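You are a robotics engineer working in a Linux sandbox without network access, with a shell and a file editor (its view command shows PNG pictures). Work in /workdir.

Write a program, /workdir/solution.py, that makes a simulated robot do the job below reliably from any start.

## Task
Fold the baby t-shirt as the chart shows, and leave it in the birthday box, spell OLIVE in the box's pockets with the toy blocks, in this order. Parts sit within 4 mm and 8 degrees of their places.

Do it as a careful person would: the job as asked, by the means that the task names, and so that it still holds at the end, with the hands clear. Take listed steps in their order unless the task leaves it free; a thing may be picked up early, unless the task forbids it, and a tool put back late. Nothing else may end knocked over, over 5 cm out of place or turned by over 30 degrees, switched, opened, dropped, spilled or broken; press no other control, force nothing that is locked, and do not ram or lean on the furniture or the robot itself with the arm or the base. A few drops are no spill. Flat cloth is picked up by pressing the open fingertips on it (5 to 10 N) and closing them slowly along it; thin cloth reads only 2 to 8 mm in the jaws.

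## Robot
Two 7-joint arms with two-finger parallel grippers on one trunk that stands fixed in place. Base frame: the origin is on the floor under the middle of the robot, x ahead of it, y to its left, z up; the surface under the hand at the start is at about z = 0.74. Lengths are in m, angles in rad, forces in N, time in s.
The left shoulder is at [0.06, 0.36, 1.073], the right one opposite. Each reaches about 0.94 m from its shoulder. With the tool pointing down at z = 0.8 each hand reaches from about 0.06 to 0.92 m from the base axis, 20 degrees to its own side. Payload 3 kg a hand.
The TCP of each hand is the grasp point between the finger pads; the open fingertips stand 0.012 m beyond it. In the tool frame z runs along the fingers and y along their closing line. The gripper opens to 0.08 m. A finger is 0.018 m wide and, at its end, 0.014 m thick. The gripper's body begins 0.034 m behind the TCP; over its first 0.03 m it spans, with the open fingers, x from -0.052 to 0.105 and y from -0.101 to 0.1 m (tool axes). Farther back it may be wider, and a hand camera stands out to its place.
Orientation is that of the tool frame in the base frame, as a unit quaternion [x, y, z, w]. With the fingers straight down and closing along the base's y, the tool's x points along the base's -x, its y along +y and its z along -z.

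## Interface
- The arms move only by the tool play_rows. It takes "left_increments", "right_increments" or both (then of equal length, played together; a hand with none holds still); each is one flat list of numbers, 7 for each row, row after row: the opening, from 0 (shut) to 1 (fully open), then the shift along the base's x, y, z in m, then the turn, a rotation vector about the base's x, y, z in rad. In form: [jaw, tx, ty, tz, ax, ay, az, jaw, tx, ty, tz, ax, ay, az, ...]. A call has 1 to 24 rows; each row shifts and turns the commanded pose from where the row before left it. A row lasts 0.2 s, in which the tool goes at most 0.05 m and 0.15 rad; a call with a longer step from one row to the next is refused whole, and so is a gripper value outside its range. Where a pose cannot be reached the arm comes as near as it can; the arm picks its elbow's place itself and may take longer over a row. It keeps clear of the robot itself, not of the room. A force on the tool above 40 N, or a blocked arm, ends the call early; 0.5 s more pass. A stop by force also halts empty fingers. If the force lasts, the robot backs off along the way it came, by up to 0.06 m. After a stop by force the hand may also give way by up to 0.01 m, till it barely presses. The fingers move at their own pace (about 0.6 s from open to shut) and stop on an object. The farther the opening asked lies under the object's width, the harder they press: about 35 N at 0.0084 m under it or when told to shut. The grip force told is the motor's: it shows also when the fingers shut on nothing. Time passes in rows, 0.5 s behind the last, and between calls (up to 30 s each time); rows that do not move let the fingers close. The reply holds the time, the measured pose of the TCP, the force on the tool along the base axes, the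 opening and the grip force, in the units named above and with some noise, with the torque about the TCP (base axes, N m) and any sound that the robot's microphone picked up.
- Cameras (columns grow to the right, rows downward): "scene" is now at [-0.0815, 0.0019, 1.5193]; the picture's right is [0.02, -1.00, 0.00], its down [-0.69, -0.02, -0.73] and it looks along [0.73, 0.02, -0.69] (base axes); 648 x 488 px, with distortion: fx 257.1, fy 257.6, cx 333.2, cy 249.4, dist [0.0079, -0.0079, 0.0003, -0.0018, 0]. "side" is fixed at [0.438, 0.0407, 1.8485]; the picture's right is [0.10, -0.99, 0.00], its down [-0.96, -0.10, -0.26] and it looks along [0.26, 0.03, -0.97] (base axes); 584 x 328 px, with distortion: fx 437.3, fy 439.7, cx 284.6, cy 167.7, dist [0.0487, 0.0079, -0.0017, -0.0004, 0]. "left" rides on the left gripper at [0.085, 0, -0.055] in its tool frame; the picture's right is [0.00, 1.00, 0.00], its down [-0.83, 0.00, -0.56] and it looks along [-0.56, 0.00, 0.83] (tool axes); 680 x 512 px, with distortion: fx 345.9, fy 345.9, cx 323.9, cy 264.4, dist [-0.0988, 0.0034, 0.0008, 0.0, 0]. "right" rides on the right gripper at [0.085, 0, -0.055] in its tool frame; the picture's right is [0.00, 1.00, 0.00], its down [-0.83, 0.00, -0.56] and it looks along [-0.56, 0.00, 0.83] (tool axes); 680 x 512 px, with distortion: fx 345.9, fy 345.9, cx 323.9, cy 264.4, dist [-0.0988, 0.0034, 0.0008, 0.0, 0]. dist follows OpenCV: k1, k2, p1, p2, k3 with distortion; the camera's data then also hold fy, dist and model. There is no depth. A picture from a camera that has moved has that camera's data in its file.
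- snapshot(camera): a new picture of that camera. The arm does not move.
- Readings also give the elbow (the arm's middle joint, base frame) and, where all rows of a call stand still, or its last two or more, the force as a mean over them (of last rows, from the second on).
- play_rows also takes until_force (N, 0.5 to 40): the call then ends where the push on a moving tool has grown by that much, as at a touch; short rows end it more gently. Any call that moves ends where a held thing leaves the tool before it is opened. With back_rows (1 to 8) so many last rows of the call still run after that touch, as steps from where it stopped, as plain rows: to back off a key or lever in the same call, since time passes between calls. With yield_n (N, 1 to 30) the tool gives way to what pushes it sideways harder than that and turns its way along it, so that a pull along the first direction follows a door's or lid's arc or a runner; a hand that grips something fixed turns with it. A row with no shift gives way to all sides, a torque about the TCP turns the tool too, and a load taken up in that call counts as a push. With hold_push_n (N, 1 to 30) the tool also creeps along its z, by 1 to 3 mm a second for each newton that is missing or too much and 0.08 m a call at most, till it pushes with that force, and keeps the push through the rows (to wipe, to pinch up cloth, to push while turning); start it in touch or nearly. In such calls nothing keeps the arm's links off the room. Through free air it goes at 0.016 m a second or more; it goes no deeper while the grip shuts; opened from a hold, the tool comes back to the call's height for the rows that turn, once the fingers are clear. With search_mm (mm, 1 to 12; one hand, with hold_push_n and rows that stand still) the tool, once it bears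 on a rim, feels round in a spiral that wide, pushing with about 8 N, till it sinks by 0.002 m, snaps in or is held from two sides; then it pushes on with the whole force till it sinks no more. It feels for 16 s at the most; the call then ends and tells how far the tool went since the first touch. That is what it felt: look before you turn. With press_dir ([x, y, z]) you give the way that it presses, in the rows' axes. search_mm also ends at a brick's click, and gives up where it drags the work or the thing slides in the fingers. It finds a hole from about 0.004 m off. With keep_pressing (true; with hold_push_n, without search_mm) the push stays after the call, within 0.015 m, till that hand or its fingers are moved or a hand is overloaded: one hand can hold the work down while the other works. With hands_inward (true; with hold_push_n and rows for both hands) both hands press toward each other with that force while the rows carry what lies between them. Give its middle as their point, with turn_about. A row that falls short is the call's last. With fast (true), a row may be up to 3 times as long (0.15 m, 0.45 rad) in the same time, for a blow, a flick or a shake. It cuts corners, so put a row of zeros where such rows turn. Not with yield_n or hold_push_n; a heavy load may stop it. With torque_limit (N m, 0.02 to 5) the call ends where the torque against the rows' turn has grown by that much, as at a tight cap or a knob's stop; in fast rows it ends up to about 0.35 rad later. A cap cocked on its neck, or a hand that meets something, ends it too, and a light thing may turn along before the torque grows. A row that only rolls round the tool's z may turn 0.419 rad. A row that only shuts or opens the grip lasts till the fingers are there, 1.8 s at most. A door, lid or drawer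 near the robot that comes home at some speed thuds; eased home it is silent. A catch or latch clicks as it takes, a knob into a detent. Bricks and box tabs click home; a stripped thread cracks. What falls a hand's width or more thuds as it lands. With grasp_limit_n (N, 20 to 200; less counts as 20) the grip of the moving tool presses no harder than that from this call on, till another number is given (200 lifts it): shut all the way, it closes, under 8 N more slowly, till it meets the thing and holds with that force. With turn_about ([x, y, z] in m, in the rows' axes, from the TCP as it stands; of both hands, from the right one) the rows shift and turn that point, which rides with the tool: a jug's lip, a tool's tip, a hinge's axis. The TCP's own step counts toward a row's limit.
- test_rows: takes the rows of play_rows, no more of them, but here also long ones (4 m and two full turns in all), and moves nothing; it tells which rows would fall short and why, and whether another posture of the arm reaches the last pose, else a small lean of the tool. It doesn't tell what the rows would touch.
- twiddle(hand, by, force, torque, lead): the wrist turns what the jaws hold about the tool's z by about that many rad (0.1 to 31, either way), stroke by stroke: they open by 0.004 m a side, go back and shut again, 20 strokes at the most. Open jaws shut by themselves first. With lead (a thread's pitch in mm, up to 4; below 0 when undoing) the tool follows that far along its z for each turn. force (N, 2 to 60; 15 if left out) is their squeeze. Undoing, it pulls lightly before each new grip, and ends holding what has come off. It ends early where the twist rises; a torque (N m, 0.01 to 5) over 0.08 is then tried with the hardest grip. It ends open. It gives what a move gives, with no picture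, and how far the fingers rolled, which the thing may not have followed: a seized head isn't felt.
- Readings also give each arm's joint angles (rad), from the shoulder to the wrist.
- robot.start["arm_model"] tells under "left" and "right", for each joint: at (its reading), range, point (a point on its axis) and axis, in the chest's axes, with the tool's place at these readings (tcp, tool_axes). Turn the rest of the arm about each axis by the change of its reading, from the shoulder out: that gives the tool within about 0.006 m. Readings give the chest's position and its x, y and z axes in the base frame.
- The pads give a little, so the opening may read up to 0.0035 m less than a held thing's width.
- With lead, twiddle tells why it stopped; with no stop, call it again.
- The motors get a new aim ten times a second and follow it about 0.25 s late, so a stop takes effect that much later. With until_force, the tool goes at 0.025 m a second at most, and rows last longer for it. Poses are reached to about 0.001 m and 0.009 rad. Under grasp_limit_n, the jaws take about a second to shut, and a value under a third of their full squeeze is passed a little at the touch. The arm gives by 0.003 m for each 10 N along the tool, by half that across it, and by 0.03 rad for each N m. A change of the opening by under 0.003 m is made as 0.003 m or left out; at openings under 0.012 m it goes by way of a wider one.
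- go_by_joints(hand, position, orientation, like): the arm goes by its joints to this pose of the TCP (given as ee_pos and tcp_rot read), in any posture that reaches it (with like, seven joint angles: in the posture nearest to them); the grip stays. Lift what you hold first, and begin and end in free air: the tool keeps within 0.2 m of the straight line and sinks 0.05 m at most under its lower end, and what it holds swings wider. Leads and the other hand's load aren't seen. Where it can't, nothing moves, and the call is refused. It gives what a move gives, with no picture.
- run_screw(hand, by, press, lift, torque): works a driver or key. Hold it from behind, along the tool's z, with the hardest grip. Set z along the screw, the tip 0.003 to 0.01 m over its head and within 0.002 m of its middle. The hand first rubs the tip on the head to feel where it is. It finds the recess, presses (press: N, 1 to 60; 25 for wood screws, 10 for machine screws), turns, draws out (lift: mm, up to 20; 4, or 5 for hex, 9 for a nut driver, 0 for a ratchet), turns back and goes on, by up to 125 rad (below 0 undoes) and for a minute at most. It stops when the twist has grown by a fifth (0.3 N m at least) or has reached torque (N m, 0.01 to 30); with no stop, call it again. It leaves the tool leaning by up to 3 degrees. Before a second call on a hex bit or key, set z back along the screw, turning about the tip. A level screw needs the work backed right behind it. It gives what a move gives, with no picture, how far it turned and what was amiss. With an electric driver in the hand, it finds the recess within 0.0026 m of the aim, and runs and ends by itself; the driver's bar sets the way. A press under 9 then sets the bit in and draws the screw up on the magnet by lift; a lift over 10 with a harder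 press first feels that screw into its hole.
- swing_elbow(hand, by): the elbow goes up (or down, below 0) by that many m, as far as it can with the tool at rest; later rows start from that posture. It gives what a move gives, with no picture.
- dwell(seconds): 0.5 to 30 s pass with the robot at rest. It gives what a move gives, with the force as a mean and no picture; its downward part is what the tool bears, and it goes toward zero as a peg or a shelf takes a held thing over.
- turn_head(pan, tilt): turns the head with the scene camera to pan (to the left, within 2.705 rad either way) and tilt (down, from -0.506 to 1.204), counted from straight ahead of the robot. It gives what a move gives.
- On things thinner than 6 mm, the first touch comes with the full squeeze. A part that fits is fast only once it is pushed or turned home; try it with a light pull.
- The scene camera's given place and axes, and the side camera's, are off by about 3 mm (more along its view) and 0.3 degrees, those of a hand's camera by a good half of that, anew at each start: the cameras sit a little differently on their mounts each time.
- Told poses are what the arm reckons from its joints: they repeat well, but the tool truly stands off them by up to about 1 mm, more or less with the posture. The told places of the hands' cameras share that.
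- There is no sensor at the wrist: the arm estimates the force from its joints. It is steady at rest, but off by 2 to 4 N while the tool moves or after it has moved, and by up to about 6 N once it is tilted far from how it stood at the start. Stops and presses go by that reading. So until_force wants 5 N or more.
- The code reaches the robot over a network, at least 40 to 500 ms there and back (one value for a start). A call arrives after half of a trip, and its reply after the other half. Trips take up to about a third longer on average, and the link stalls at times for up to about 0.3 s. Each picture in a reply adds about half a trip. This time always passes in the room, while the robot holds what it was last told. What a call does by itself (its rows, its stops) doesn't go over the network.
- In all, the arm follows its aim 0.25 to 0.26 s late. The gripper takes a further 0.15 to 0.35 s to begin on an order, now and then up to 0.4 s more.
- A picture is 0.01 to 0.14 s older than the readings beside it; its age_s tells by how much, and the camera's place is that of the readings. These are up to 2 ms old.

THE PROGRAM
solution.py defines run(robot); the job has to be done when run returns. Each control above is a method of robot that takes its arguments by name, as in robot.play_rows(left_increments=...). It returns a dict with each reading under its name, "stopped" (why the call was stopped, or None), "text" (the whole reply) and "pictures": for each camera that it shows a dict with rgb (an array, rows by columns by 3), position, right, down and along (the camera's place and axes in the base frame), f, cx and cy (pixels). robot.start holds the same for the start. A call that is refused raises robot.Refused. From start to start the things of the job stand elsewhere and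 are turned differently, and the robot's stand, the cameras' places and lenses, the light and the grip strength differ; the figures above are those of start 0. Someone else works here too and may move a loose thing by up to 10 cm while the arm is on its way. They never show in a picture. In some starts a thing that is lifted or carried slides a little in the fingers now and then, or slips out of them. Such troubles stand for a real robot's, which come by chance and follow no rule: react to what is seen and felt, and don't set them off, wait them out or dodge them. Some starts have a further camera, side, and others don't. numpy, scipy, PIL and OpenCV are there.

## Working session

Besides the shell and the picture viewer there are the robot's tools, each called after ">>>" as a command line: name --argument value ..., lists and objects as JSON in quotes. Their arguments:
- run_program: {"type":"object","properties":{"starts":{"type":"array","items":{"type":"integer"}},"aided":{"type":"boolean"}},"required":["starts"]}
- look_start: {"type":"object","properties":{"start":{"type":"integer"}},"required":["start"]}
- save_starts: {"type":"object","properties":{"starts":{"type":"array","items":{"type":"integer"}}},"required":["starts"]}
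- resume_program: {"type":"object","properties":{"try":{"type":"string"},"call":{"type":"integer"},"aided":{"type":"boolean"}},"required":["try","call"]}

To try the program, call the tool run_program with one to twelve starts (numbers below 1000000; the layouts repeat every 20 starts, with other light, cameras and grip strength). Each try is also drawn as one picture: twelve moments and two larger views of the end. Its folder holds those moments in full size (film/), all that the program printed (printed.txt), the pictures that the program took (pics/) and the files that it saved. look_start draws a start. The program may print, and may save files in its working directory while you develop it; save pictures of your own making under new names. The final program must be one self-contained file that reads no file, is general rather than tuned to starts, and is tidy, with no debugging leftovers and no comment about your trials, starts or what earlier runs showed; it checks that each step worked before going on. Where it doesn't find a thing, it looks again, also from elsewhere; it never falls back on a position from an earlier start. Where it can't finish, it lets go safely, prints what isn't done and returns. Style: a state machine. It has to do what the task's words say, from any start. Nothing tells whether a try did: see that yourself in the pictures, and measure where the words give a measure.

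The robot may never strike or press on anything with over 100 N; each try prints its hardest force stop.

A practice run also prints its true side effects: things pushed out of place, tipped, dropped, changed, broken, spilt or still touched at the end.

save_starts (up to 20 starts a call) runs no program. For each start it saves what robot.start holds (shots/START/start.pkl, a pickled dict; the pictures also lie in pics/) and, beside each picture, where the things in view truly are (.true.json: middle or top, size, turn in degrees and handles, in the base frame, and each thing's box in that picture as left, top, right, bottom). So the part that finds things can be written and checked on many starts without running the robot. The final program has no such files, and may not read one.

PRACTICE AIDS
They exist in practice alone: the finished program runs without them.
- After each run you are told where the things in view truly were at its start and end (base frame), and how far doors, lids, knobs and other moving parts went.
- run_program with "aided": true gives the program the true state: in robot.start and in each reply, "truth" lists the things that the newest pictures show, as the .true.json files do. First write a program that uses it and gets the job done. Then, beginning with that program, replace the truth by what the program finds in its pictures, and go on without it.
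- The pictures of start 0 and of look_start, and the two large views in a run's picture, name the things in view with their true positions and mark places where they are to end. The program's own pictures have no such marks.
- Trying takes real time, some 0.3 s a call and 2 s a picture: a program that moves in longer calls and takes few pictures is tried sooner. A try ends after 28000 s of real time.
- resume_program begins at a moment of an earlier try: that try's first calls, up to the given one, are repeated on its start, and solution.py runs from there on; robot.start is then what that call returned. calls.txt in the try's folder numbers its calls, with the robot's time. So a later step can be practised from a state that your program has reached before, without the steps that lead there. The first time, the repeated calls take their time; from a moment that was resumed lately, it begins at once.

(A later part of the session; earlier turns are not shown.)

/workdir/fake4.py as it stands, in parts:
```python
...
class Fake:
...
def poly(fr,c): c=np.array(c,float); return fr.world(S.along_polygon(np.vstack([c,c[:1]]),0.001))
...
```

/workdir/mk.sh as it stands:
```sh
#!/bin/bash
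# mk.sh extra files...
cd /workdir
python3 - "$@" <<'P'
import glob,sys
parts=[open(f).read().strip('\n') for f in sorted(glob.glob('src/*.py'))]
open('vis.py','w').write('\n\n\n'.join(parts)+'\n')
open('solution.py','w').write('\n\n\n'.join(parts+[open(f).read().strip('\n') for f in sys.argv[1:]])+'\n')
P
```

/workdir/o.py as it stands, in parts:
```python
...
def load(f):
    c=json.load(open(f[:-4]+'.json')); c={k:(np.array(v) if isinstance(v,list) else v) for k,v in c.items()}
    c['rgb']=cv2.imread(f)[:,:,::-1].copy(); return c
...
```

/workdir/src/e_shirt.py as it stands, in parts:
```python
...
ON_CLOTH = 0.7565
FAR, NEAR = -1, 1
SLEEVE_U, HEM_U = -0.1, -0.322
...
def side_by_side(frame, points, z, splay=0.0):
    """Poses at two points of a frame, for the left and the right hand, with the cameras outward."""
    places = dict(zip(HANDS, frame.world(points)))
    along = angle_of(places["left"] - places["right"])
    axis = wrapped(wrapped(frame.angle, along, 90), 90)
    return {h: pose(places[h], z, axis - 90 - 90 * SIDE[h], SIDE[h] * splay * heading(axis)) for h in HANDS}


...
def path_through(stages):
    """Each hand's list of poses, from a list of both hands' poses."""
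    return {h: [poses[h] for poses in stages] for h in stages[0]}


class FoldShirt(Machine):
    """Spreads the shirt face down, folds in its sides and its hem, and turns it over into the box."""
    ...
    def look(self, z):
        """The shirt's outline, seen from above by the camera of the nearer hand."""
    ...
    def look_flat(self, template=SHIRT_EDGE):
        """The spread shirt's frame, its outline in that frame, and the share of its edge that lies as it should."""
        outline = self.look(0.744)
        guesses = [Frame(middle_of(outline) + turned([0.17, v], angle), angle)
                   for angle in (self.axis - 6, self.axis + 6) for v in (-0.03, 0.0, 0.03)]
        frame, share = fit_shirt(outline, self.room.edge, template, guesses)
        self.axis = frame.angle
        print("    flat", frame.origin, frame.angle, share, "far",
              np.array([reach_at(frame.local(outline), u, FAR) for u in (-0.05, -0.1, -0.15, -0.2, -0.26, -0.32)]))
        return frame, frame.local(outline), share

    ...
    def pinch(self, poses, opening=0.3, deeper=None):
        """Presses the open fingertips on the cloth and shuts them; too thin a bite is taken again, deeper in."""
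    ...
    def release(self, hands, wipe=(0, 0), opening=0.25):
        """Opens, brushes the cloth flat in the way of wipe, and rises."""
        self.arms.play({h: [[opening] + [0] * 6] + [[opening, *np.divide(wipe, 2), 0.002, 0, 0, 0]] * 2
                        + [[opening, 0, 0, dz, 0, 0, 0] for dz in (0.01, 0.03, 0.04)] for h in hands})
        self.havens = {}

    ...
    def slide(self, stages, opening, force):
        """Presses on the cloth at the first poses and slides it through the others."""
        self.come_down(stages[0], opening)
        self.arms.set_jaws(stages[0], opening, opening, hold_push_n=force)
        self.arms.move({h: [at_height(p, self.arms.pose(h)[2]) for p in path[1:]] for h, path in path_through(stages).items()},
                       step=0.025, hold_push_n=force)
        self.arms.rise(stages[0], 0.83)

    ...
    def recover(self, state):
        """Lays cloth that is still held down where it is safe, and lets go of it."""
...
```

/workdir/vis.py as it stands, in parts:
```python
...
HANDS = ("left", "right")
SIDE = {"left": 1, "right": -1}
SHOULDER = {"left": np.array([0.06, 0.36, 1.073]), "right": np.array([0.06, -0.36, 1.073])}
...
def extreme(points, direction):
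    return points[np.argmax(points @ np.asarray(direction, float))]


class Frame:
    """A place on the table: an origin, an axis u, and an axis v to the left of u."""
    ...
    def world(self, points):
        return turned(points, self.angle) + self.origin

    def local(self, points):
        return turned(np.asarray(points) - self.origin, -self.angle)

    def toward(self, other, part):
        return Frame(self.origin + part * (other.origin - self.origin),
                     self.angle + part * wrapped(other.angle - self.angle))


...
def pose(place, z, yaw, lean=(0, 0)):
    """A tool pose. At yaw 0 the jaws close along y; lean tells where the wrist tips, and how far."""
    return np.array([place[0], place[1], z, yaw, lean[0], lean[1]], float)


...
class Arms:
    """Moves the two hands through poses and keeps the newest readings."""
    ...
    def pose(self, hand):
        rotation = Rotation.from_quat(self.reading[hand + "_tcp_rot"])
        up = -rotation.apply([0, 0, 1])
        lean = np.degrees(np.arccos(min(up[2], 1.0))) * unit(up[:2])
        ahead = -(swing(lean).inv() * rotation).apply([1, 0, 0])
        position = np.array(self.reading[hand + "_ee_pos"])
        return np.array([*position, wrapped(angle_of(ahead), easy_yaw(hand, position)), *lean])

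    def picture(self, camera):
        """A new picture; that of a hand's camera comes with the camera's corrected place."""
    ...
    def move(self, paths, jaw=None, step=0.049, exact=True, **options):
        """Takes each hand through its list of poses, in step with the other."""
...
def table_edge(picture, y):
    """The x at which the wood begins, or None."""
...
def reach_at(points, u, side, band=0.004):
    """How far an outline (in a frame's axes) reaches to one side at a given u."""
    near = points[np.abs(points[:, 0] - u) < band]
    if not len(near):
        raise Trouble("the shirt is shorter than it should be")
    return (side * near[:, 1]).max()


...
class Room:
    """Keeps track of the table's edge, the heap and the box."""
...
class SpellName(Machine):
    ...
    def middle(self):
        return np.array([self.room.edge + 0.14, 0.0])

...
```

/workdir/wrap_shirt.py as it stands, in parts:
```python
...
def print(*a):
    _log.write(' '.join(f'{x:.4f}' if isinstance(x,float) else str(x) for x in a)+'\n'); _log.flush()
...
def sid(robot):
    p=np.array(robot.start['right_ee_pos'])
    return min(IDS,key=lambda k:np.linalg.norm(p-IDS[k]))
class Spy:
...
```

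View /workdir/v/a.png

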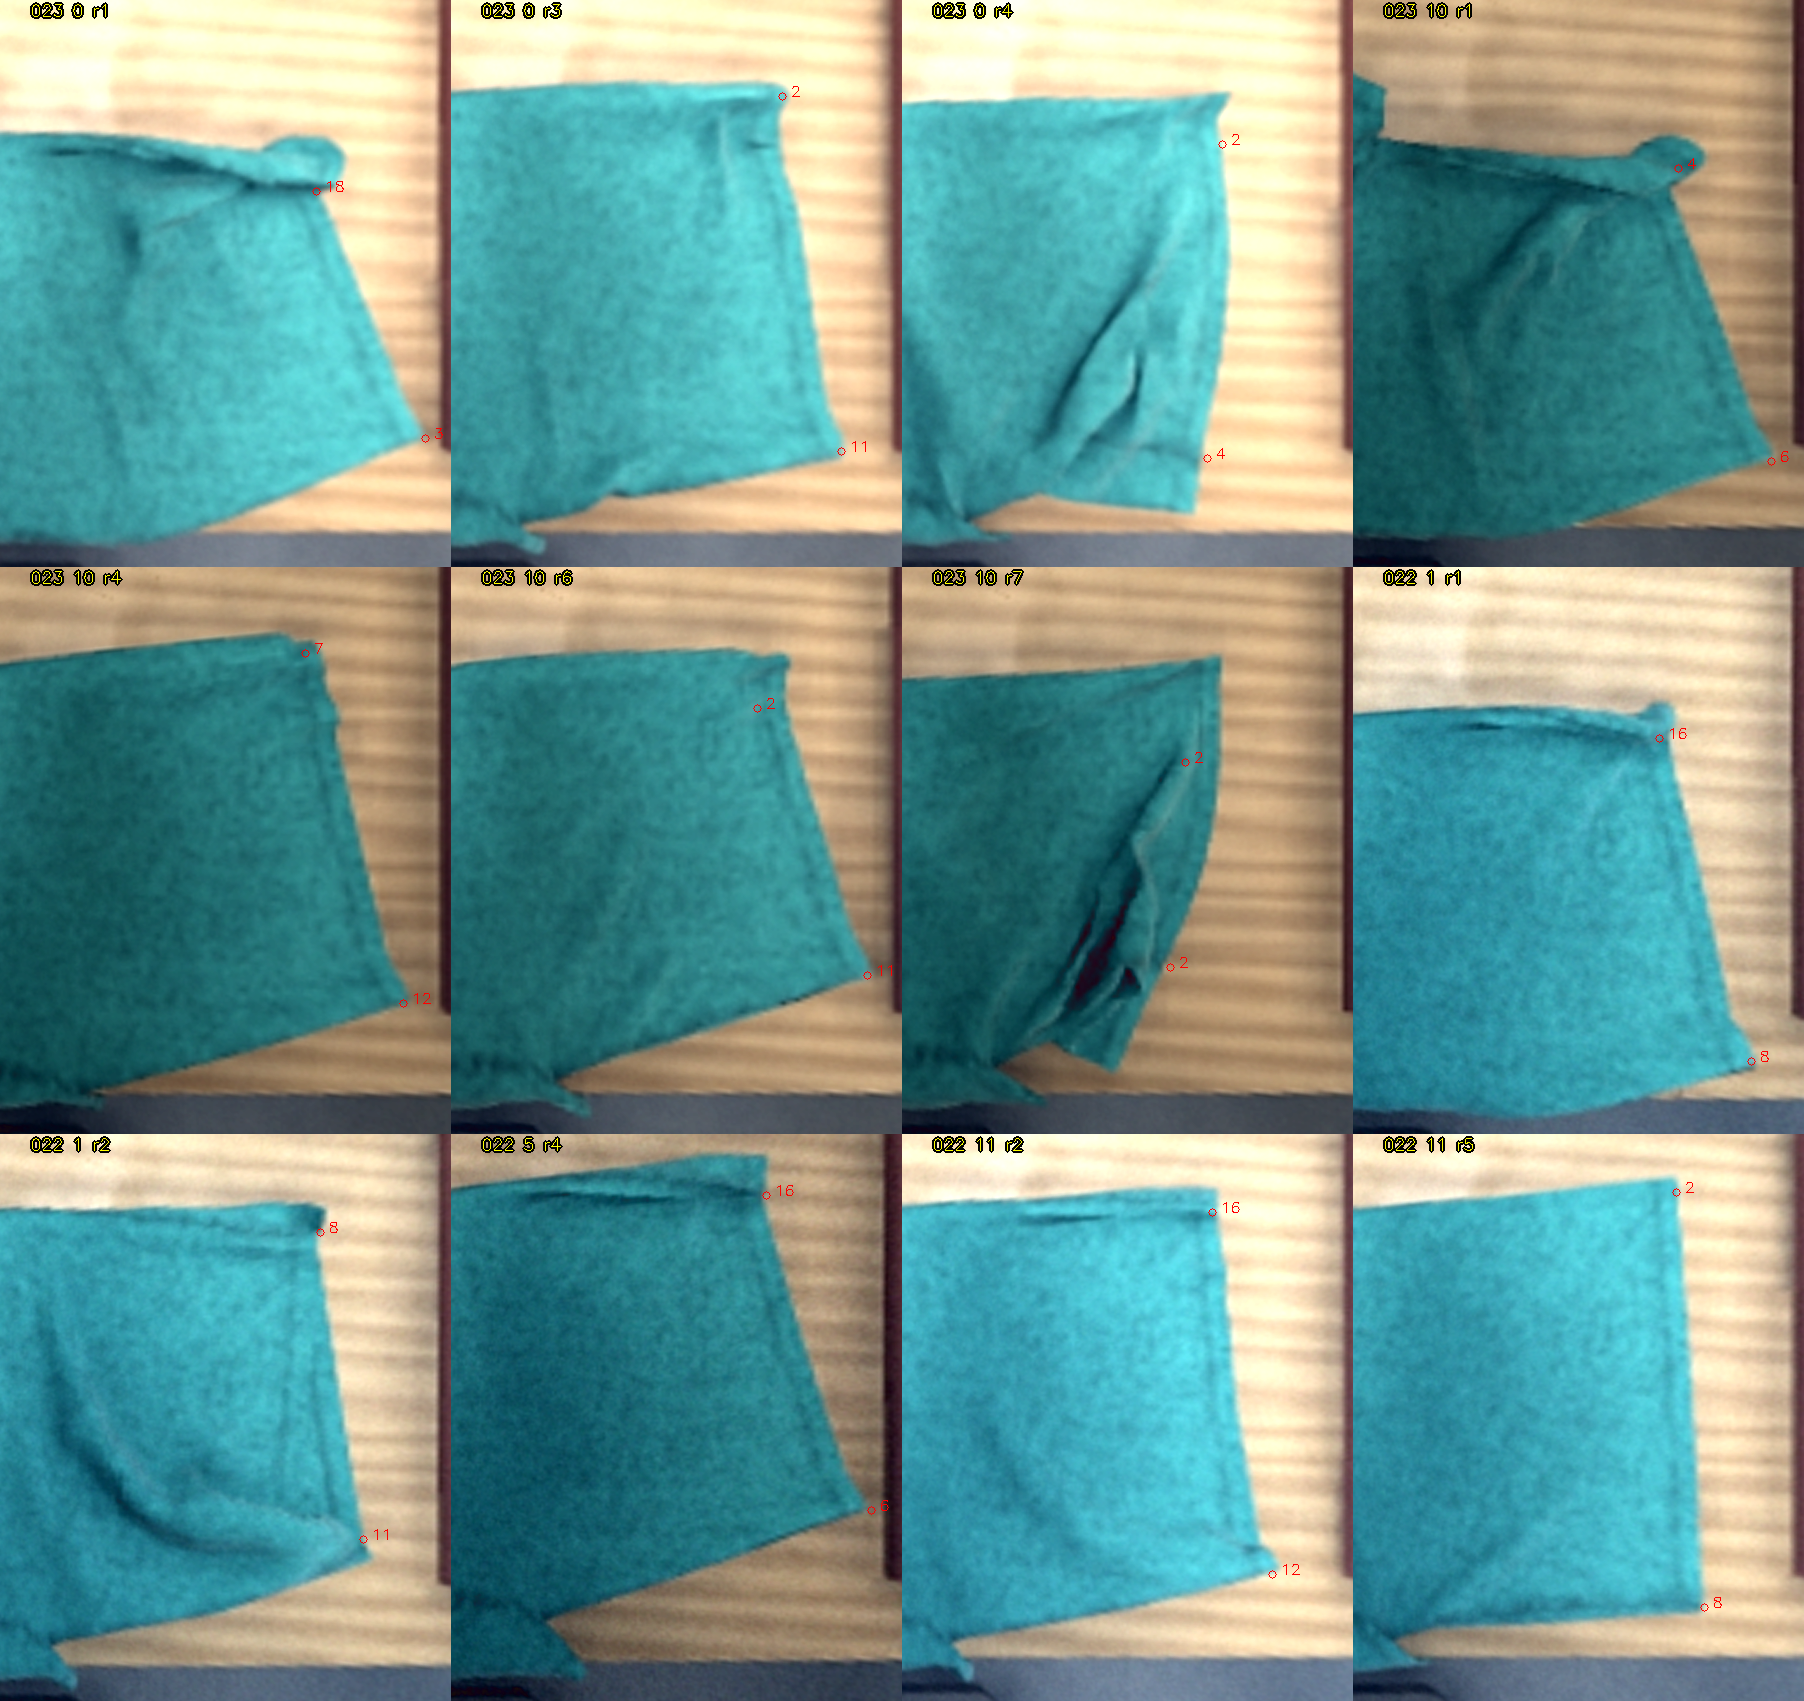

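```bash
cd /workdir; python3 - <<'E'
s=open('src/e_shirt.py').read()
s=s.replace('''np.array([reach_at(frame.local(outline), u, FAR) for u in (-0.05, -0.1, -0.15, -0.2, -0.26, -0.32)]))''','''np.array([-frame.local(outline)[np.abs(frame.local(outline)[:, 0] - u) < 0.004, 1].min(initial=0) for u in (-0.05, -0.1, -0.15, -0.2, -0.26, -0.32)]))''')
open('src/e_shirt.py','w').write(s)
E
cat > exp024.py <<'E'
# steps: kind (H heap+edge, G heap+reverse, E far+edge, N near+reverse, M near+edge, F far+reverse), hem style, options
V={0:[('H',),('N','x',{}),('E','y',{}),('N','y',{})],
   1:[('H',),('N','y',{}),('E','y',{}),('N','x',{})],
   2:[('H',),('N','d',{}),('E','d',{}),('N','d',dict(d=0.05,e=0.05))],
   3:[('H',),('M','y',{}),('M','y',{}),('N','y',dict(d=0.085,e=0.085))],
   4:[('H',),('M','x',{}),('M','x',{}),('N','x',dict(apart=0.26))],
   5:[('G',),('F','y',{}),('E','y',{}),('N','y',dict(apart=0.255))],
   6:[('G',),('F','x',{}),('N','x',dict(step=0.025)),('N','d',dict(turn=0))],
   8:[('H',),('N','y',dict(d=0.05,e=0.05)),('N','y',dict(d=0.085,e=0.085)),('N','y',dict(step=0.049))],
   10:[('H',),('N','y',dict(apart=0.258)),('N','x',dict(apart=0.258)),('E','x',{})],
   11:[('H',),('N','x',dict(step=0.025,d=0.06,e=0.075)),('N','y',dict(step=0.025,d=0.06,e=0.075)),('E','y',{})],
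   9:[('H',),('N','y',dict(turn=18)),('E','y',{}),('N','x',dict(turn=18))],
   29:[('H',),('M','y',{}),('M','y',{}),('N','d',dict(turn=18))]}
def yaws(self): return {h:-90 if h=='left' else self.hemyaw for h in HANDS}
def edge_draw(self,apart=0.27,d=0.07,e=0.055,out=0.31,**k):
    edge,(sx,sy,_)=self.room.edge,SHOULDER["left"]; Y=yaws(self)
    short=max(0.0,edge+out-sx-np.sqrt(0.81**2-(sy-self.lane-apart/2)**2)); out,e=out-short,e-0.6*short
    ways={"left":[(0.04,1.06+d),(-0.07,1.03+d),(-0.07,0.8+d),(d-0.05,0.785),(out-0.025,0.775),(out,0.762)],
          "right":[(0.04,1.06),(-0.07,1.03),(-0.07,0.8),(-0.05,0.785),(out-e-0.025,0.775),(out-e,0.762)]}
    paths={h:[pose((edge+x,self.lane+apart/2*SIDE[h]),z,Y[h]) for x,z in ways[h]] for h in HANDS}
    s,hm=self.arms.pose('left'),self.arms.pose('right'); x=min(edge+0.14,hm[0]+0.02)
    lifted={"left":pose((x,s[1]+0.013*(s[1]-hm[1]<0.22)),0.9+0.04*(hm[0]>s[0]+0.06),-90),"right":pose((x,min(hm[1],s[1]-0.22)),0.9,Y['right'])}
    self.havens={h:pose((edge+0.31,self.lane+0.11*SIDE[h]),0.768,Y[h]) for h in HANDS}
    self.middle,self.axis=np.array([edge+0.15,self.lane]),96.0
    self.arms.move({h:[lifted[h]]+paths[h][:2] for h in HANDS})
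    self.arms.move({h:paths[h][2:] for h in HANDS},exact=False)
    self.release(HANDS)
def reverse(self,apart=0.27,d=0.07,e=0.07,turn=10,step=0.035,run=0.365,**k):
    edge=self.room.edge; Y=yaws(self)
    # frame: origin at the hem hand's end place, u away from the robot
    fr=Frame((edge+0.004,self.lane-apart/2-0.02),turn)
    def both(ul,zl,ur,zr): return {'left':pose(fr.world([ul,apart]),zl,Y['left']+turn),'right':pose(fr.world([ur,0]),zr,Y['right']+turn)}
    s,hm=self.arms.pose('left'),self.arms.pose('right'); x=(hm[0]+fr.world([run,0])[0])/2-0.04*(hm[0]<0.66)
    lifted={"left":pose((x-0.02,s[1]+0.013*(s[1]-hm[1]<0.22)),0.97,-90),"right":pose((x,min(hm[1],s[1]-0.22)),0.92,Y['right'])}
    self.havens={h:pose((edge+0.1,self.lane+0.11*SIDE[h]),0.768,Y[h]) for h in HANDS}
    self.middle,self.axis=np.array([edge+0.15,self.lane]),86.0+turn
    self.arms.move(path_through([lifted,both(run-0.07,1.09+d,run-0.07,1.09),both(run,1.08+d,run,1.08)]),exact=False)
    print('    top',self.arms.pose('left'),self.arms.pose('right'))
    if k.get('peek',True): self.arms.picture('scene')
    self.arms.move(path_through([both(run-0.02,1.05+d,run-0.02,1.05),both(0.07,0.81+d,0.07,0.81),both(0.02-e,0.78,0.02,0.772),both(-e,0.768,0,0.762)]),step=step,exact=False)
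    self.release(HANDS)
def take(self,frame,points,side,style):
    up=Frame(frame.origin,np.clip(frame.angle,84,110)); p=up.local(frame.world(points))
    sleeve=extreme(p,(0.5,side))+(-0.012,-0.008*side)
    hem,yaw,op={'x':(extreme(p,(-1,0.7*side))+(0.009,-0.006*side),90,0.3),'d':(extreme(p,(-1,side))+(0.007,-0.007*side),-45*side,0.3),
                'y':(extreme(p,(-1,0.7*side))+(0.007,-0.009*side),0,0.3)}[style]
    self.hemyaw=yaw; sleeve,hem=up.world([sleeve,hem])
    self.pinch({'left':pose(sleeve,ON_CLOTH,-90,(0,10*(side==FAR))),'right':pose(hem,ON_CLOTH,yaw)})
def run(robot):
    k=sid(robot); t0=time.time(); print('exp',k,V[k])
    try:
        arms=Arms(Spy(robot)); room=Room(arms); job=FoldShirt(arms,room)
        for st in V[k]:
          print('round',st)
          for attempt in range(2):
            try:
                if st[0] in 'HG':
                    outline=job.look(0.748); room.edge=table_edge(job.picture,job.middle[1]) or room.edge; job.hemyaw=90
                    job.pinch({"left":pose(extreme(outline,(-1,1))+(0.003,-0.011),ON_CLOTH,-90,(0,10)),"right":pose(extreme(outline,(0.3,-1))+(0.006,0.017),ON_CLOTH,90,(0,-10))})
                    edge_draw(job,0.28,0.07,0.06,0.32) if st[0]=='H' else reverse(job,0.28,turn=14)
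                    break
                side=NEAR if st[0] in 'NM' else FAR
                for n in range(2):
                    if side==FAR or frame.world(extreme(points,(0.5,NEAR)))[0]>room.edge+0.003 and frame.world([SLEEVE_U,0.19])[0]>room.edge: break
                    goal=Frame((room.edge+0.215,frame.origin[1]),92)
                    spots=[[-0.08,-0.085],[-0.27,-0.075]]
                    job.slide([side_by_side(frame.toward(goal,part),spots,0.76) for part in (0,0.5,1)],0.1,6)
                    job.middle,job.axis=goal.world([-0.17,0.02]),goal.angle
                    print('  slid'); frame,points,share=job.look_flat()
                take(job,frame,points,side,st[1])
                (edge_draw if st[0] in 'EM' else reverse)(job,**st[2]); break
            except Trouble as t:
                print(t); job.recover(None)
                if st[0] not in 'HG': frame,points,share=job.look_flat()
          frame,points,share=job.look_flat()
          print('    hem',np.linalg.norm(extreme(points,(-1,FAR))-extreme(points,(-1,NEAR))),share)
    except Exception: print(traceback.format_exc())
    print('real',time.time()-t0)
E
./mk.sh wrap_shirt.py exp024.py
cat > fake6.py <<'E'
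import sys
K=eval(sys.argv[1]); sys.argv[1]='[]'
exec(open('fake4.py').read())
def outline(pic,near,z,*a):
    if a: return real(pic,near,z,*a)
    j=W.job; l=j.lane; W.n+=1
    if z>0.746: return real(o.load('runs/002_start0/pics/007_left.png'),(0.77,0.1),0.748)+(0,l-0.045)
    return poly(S.Frame((0.62,l+0.18),98) if j.axis!=92 else S.Frame((0.735,l+0.18),92),np.vstack([H,(H*[1,-1])[::-1]]))
S.shirt_outline=outline
for k in K: S.run(Fake(k))
E
python3 fake6.py "[0,5,9]"; grep -v "flat\|hem" log.txt | cut -c1-190
```

```text
exp 0 [('H',), ('N', 'x', {}), ('E', 'y', {}), ('N', 'y', {})]
round ('H',)
    pinch {'left': (array([  0.693 ,   0.1558,   0.7565, -90.    ,  -0.    ,  10.    ]), 0.003, 30), 'right': (array([  0.74  ,   0.0038,   0.7565,  90.    ,   0.    , -10.    ]), 0.003, 30)
round ('N', 'x', {})
  slid
    pinch {'left': (array([  0.5411,   0.1319,   0.7565, -90.    ,  -0.    ,  -0.    ]), 0.003, 30), 'right': (array([ 0.6286, -0.1111,  0.7565, 90.    , -0.    , -0.    ]), 0.003, 30)}
    top [  0.8346   0.2181   1.15   -80.     -12.2952   2.2532] [  0.8815  -0.0478   1.08   100.     -29.913  -11.3671]
Traceback (most recent call last):
  File "/workdir/solution.py", line 1526, in run
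    (edge_draw if st[0] in 'EM' else reverse)(job,**st[2]); break
    ~~~~~~~~~~~~~~~~~~~~~~~~~~~~~~~~~~~~~~~~~^^^^^^^^^^^^^
  File "/workdir/solution.py", line 1494, in reverse
    if k.get('peek',True): self.arms.picture('scene')
                           ~~~~~~~~~~~~~~~~~^^^^^^^^^
  File "/workdir/solution.py", line 164, in picture
    picture = self.robot.snapshot(camera=camera)["pictures"][camera]
              ~~~~~~~~~~~~~~~~~~~^^^^^^^^^^^^^^^
  File "/workdir/solution.py", line 1440, in f
    r=getattr(s.r,n)(**k); s.n+=1
  File "<string>", line 38, in snapshot
KeyError: 'scene_ee_pos'

real 0.2799
exp 5 [('G',), ('F', 'y', {}), ('E', 'y', {}), ('N', 'y', {'apart': 0.255})]
round ('G',)
    pinch {'left': (array([  0.693 ,   0.1607,   0.7565, -90.    ,  -0.    ,  10.    ]), 0.003, 30), 'right': (array([  0.74  ,   0.0087,   0.7565,  90.    ,  -0.    , -10.    ]), 0.003, 30)
    top [  0.8084   0.2487   1.15   -76.      -4.9456   0.7354] [  0.8762  -0.023    1.08   104.     -30.9639 -12.7863]
Traceback (most recent call last):
  File "/workdir/solution.py", line 1515, in run
    edge_draw(job,0.28,0.07,0.06,0.32) if st[0]=='H' else reverse(job,0.28,turn=14)
                                                          ~~~~~~~^^^^^^^^^^^^^^^^^^
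  File "/workdir/solution.py", line 1494, in reverse
    if k.get('peek',True): self.arms.picture('scene')
                           ~~~~~~~~~~~~~~~~~^^^^^^^^^
  File "/workdir/solution.py", line 164, in picture
    picture = self.robot.snapshot(camera=camera)["pictures"][camera]
              ~~~~~~~~~~~~~~~~~~~^^^^^^^^^^^^^^^
  File "/workdir/solution.py", line 1440, in f
    r=getattr(s.r,n)(**k); s.n+=1
  File "<string>", line 38, in snapshot
KeyError: 'scene_ee_pos'

real 0.0927
exp 9 [('H',), ('N', 'y', {'turn': 18}), ('E', 'y', {}), ('N', 'x', {'turn': 18})]
round ('H',)
    pinch {'left': (array([  0.693 ,  -0.0145,   0.7565, -90.    ,  -0.    ,  10.    ]), 0.003, 30), 'right': (array([  0.74  ,  -0.1665,   0.7565,  90.    ,  -0.    , -10.    ]), 0.003, 30)
round ('N', 'y', {'turn': 18})
[ 0.9  -0.02  0.76] is out of the left hand's reach
[ 0.9  -0.02  0.76] is out of the left hand's reach
round ('E', 'y', {})
    pinch {'left': (array([  0.8269,  -0.0033,   0.7565, -58.21  , -16.2675,  17.705 ]), 0.003, 30), 'right': (array([ 0.7802, -0.2603,  0.7565, -0.    ,  0.    , -0.    ]), 0.003, 30)}
round ('N', 'x', {'turn': 18})
[ 0.9  -0.02  0.76] is out of the left hand's reach
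[ 0.9  -0.02  0.76] is out of the left hand's reach
real 0.6343
```

```bash
cd /workdir; python3 - <<'E'
s=open('exp024.py').read()
s=s.replace("self.lane-apart/2-0.02),turn)","self.lane-apart/2-0.035),turn)").replace("run=0.365","run=0.355")
s=s.replace("dict(turn=18)","dict(e=0.105,apart=0.262)").replace("reverse(job,0.28,turn=14)","reverse(job,0.28,turn=10)")
s=s.replace("spots=[[-0.08,-0.085],","spots=[[-0.08,-0.085+0.05*(job.lane<-0.05)],")
s=s.replace("if k.get('peek',True): self.arms.picture('scene')","if not hasattr(self.arms.robot.r,'B'): self.arms.picture('scene')")
open('exp024.py','w').write(s)
E
./mk.sh wrap_shirt.py exp024.py; python3 fake6.py "[9]"; grep -v "flat\|hem" log.txt | cut -c1-190;  python3 fake6.py "[3]"; grep -v "flat\|hem" log.txt | cut -c1-190
```

```text
exp 9 [('H',), ('N', 'y', {'e': 0.105, 'apart': 0.262}), ('E', 'y', {}), ('N', 'x', {'e': 0.105, 'apart': 0.262})]
round ('H',)
    pinch {'left': (array([  0.693 ,  -0.0145,   0.7565, -90.    ,  -0.    ,  10.    ]), 0.003, 30), 'right': (array([  0.74  ,  -0.1665,   0.7565,  90.    ,  -0.    , -10.    ]), 0.003, 30)
round ('N', 'y', {'e': 0.105, 'apart': 0.262})
  slid
  slid
    pinch {'left': (array([  0.5411,  -0.0383,   0.7565, -90.    ,  -0.    ,   0.    ]), 0.003, 30), 'right': (array([ 0.6317, -0.2833,  0.7565,  0.    , -0.    , -0.    ]), 0.003, 30)}
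    top [  0.9021   0.0272   1.15   -80.     -45.105   17.8267] [  0.9476  -0.2308   1.08    10.     -38.5936  -5.6158]
round ('E', 'y', {})
    pinch {'left': (array([  0.8269,  -0.0033,   0.7565, -58.21  , -16.2675,  17.705 ]), 0.003, 30), 'right': (array([ 0.7802, -0.2603,  0.7565, -0.    , -0.    , -0.    ]), 0.003, 30)}
round ('N', 'x', {'e': 0.105, 'apart': 0.262})
  slid
  slid
    pinch {'left': (array([  0.5411,  -0.0383,   0.7565, -90.    ,  -0.    ,  -0.    ]), 0.003, 30), 'right': (array([ 0.6286, -0.2814,  0.7565, 90.    , -0.    ,  0.    ]), 0.003, 30)}
    top [  0.9021   0.0272   1.15   -80.     -45.105   17.8267] [  0.9476  -0.2308   1.08   100.     -38.5936  -5.6158]
real 0.7815
exp 3 [('H',), ('M', 'y', {}), ('M', 'y', {}), ('N', 'y', {'d': 0.085, 'e': 0.085})]
round ('H',)
    pinch {'left': (array([  0.694 ,   0.1545,   0.7565, -90.    ,   0.    ,  10.    ]), 0.003, 30), 'right': (array([  0.74  ,   0.0015,   0.7565,  90.    ,   0.    , -10.    ]), 0.003, 30)
round ('M', 'y', {})
  slid
    pinch {'left': (array([  0.5411,   0.1297,   0.7565, -90.    ,   0.    ,   0.    ]), 0.003, 30), 'right': (array([ 0.6317, -0.1153,  0.7565, -0.    , -0.    ,  0.    ]), 0.003, 30)}
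round ('M', 'y', {})
  slid
    pinch {'left': (array([  0.5411,   0.1297,   0.7565, -90.    ,   0.    ,   0.    ]), 0.003, 30), 'right': (array([ 0.6317, -0.1153,  0.7565, -0.    ,  0.    , -0.    ]), 0.003, 30)}
round ('N', 'y', {'d': 0.085, 'e': 0.085})
  slid
    pinch {'left': (array([  0.5411,   0.1297,   0.7565, -90.    ,   0.    ,   0.    ]), 0.003, 30), 'right': (array([ 0.6317, -0.1153,  0.7565, -0.    , -0.    ,  0.    ]), 0.003, 30)}
    top [  0.8247   0.1991   1.165  -80.     -12.232    2.5743] [  0.8716  -0.0668   1.08    10.     -25.3941  -9.1727]
real 0.8475
```

```bash
cd /workdir && ls && cat exp024.py && wc -l src/*.py
```

```text
bl.py
e_shirt_013.py
e_shirt_016.py
e_shirt_022.py
exp009.py
exp010.py
exp013.py
exp014.py
exp016.py
exp017.py
exp022.py
exp023.py
exp024.py
expflip.py
fake.py
fake2.py
fake3.py
fake4.py
fake5.py
fake6.py
fin.py
fl.sh
flat.pkl
lg.py
lib0.py
lib1.py
lib2.py
lib3.py
log.txt
m.py
mk.sh
o.py
pics
pk.py
runs
seq.py
seq9.py
shots
sm.py
solution.py
sp.py
src
start0
summ.py
t1.py
t10.py
t2.py
t3.py
t4.py
t5.py
t6.py
t7.py
t8.py
t9.py
tb1.py
tb2.py
tb3.py
tb4.py
tb5.py
tb6.py
tb7.py
tf1.py
tf2.py
tf3.py
tp.py
ts1.py
v
vis.py
wrap_shirt.py
# steps: kind (H heap+edge, G heap+reverse, E far+edge, N near+reverse, M near+edge, F far+reverse), hem style, options
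V={0:[('H',),('N','x',{}),('E','y',{}),('N','y',{})],
   1:[('H',),('N','y',{}),('E','y',{}),('N','x',{})],
   2:[('H',),('N','d',{}),('E','d',{}),('N','d',dict(d=0.05,e=0.05))],
   3:[('H',),('M','y',{}),('M','y',{}),('N','y',dict(d=0.085,e=0.085))],
   4:[('H',),('M','x',{}),('M','x',{}),('N','x',dict(apart=0.26))],
   5:[('G',),('F','y',{}),('E','y',{}),('N','y',dict(apart=0.255))],
   6:[('G',),('F','x',{}),('N','x',dict(step=0.025)),('N','d',dict(turn=0))],
   8:[('H',),('N','y',dict(d=0.05,e=0.05)),('N','y',dict(d=0.085,e=0.085)),('N','y',dict(step=0.049))],
   10:[('H',),('N','y',dict(apart=0.258)),('N','x',dict(apart=0.258)),('E','x',{})],
   11:[('H',),('N','x',dict(step=0.025,d=0.06,e=0.075)),('N','y',dict(step=0.025,d=0.06,e=0.075)),('E','y',{})],
   9:[('H',),('N','y',dict(e=0.105,apart=0.262)),('E','y',{}),('N','x',dict(e=0.105,apart=0.262))],
   29:[('H',),('M','y',{}),('M','y',{}),('N','d',dict(e=0.105,apart=0.262))]}
def yaws(self): return {h:-90 if h=='left' else self.hemyaw for h in HANDS}
def edge_draw(self,apart=0.27,d=0.07,e=0.055,out=0.31,**k):
    edge,(sx,sy,_)=self.room.edge,SHOULDER["left"]; Y=yaws(self)
    short=max(0.0,edge+out-sx-np.sqrt(0.81**2-(sy-self.lane-apart/2)**2)); out,e=out-short,e-0.6*short
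    ways={"left":[(0.04,1.06+d),(-0.07,1.03+d),(-0.07,0.8+d),(d-0.05,0.785),(out-0.025,0.775),(out,0.762)],
          "right":[(0.04,1.06),(-0.07,1.03),(-0.07,0.8),(-0.05,0.785),(out-e-0.025,0.775),(out-e,0.762)]}
    paths={h:[pose((edge+x,self.lane+apart/2*SIDE[h]),z,Y[h]) for x,z in ways[h]] for h in HANDS}
    s,hm=self.arms.pose('left'),self.arms.pose('right'); x=min(edge+0.14,hm[0]+0.02)
    lifted={"left":pose((x,s[1]+0.013*(s[1]-hm[1]<0.22)),0.9+0.04*(hm[0]>s[0]+0.06),-90),"right":pose((x,min(hm[1],s[1]-0.22)),0.9,Y['right'])}
    self.havens={h:pose((edge+0.31,self.lane+0.11*SIDE[h]),0.768,Y[h]) for h in HANDS}
    self.middle,self.axis=np.array([edge+0.15,self.lane]),96.0
    self.arms.move({h:[lifted[h]]+paths[h][:2] for h in HANDS})
    self.arms.move({h:paths[h][2:] for h in HANDS},exact=False)
    self.release(HANDS)
def reverse(self,apart=0.27,d=0.07,e=0.07,turn=10,step=0.035,run=0.355,**k):
    edge=self.room.edge; Y=yaws(self)
    # frame: origin at the hem hand's end place, u away from the robot
    fr=Frame((edge+0.004,self.lane-apart/2-0.035),turn)
    def both(ul,zl,ur,zr): return {'left':pose(fr.world([ul,apart]),zl,Y['left']+turn),'right':pose(fr.world([ur,0]),zr,Y['right']+turn)}
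    s,hm=self.arms.pose('left'),self.arms.pose('right'); x=(hm[0]+fr.world([run,0])[0])/2-0.04*(hm[0]<0.66)
    lifted={"left":pose((x-0.02,s[1]+0.013*(s[1]-hm[1]<0.22)),0.97,-90),"right":pose((x,min(hm[1],s[1]-0.22)),0.92,Y['right'])}
    self.havens={h:pose((edge+0.1,self.lane+0.11*SIDE[h]),0.768,Y[h]) for h in HANDS}
    self.middle,self.axis=np.array([edge+0.15,self.lane]),86.0+turn
    self.arms.move(path_through([lifted,both(run-0.07,1.09+d,run-0.07,1.09),both(run,1.08+d,run,1.08)]),exact=False)
    print('    top',self.arms.pose('left'),self.arms.pose('right'))
    if not hasattr(self.arms.robot.r,'B'): self.arms.picture('scene')
    self.arms.move(path_through([both(run-0.02,1.05+d,run-0.02,1.05),both(0.07,0.81+d,0.07,0.81),both(0.02-e,0.78,0.02,0.772),both(-e,0.768,0,0.762)]),step=step,exact=False)
    self.release(HANDS)
def take(self,frame,points,side,style):
    up=Frame(frame.origin,np.clip(frame.angle,84,110)); p=up.local(frame.world(points))
    sleeve=extreme(p,(0.5,side))+(-0.012,-0.008*side)
    hem,yaw,op={'x':(extreme(p,(-1,0.7*side))+(0.009,-0.006*side),90,0.3),'d':(extreme(p,(-1,side))+(0.007,-0.007*side),-45*side,0.3),
                'y':(extreme(p,(-1,0.7*side))+(0.007,-0.009*side),0,0.3)}[style]
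    self.hemyaw=yaw; sleeve,hem=up.world([sleeve,hem])
    self.pinch({'left':pose(sleeve,ON_CLOTH,-90,(0,10*(side==FAR))),'right':pose(hem,ON_CLOTH,yaw)})
def run(robot):
    k=sid(robot); t0=time.time(); print('exp',k,V[k])
    try:
        arms=Arms(Spy(robot)); room=Room(arms); job=FoldShirt(arms,room)
        for st in V[k]:
          print('round',st)
          for attempt in range(2):
            try:
                if st[0] in 'HG':
                    outline=job.look(0.748); room.edge=table_edge(job.picture,job.middle[1]) or room.edge; job.hemyaw=90
                    job.pinch({"left":pose(extreme(outline,(-1,1))+(0.003,-0.011),ON_CLOTH,-90,(0,10)),"right":pose(extreme(outline,(0.3,-1))+(0.006,0.017),ON_CLOTH,90,(0,-10))})
                    edge_draw(job,0.28,0.07,0.06,0.32) if st[0]=='H' else reverse(job,0.28,turn=10)
                    break
                side=NEAR if st[0] in 'NM' else FAR
                for n in range(2):
                    if side==FAR or frame.world(extreme(points,(0.5,NEAR)))[0]>room.edge+0.003 and frame.world([SLEEVE_U,0.19])[0]>room.edge: break
                    goal=Frame((room.edge+0.215,frame.origin[1]),92)
                    spots=[[-0.08,-0.085+0.05*(job.lane<-0.05)],[-0.27,-0.075]]
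                    job.slide([side_by_side(frame.toward(goal,part),spots,0.76) for part in (0,0.5,1)],0.1,6)
                    job.middle,job.axis=goal.world([-0.17,0.02]),goal.angle
                    print('  slid'); frame,points,share=job.look_flat()
                take(job,frame,points,side,st[1])
                (edge_draw if st[0] in 'EM' else reverse)(job,**st[2]); break
            except Trouble as t:
                print(t); job.recover(None)
                if st[0] not in 'HG': frame,points,share=job.look_flat()
          frame,points,share=job.look_flat()
          print('    hem',np.linalg.norm(extreme(points,(-1,FAR))-extreme(points,(-1,NEAR))),share)
    except Exception: print(traceback.format_exc())
    print('real',time.time()-t0)
  343 src/a_base.py
   86 src/b_shirt_vision.py
   56 src/c_box_vision.py
  187 src/cc_block_vision.py
   44 src/d_room.py
   30 src/dd_machine.py
  325 src/e_shirt.py
  313 src/f_blocks.py
   23 src/g_run.py
 1407 total
```

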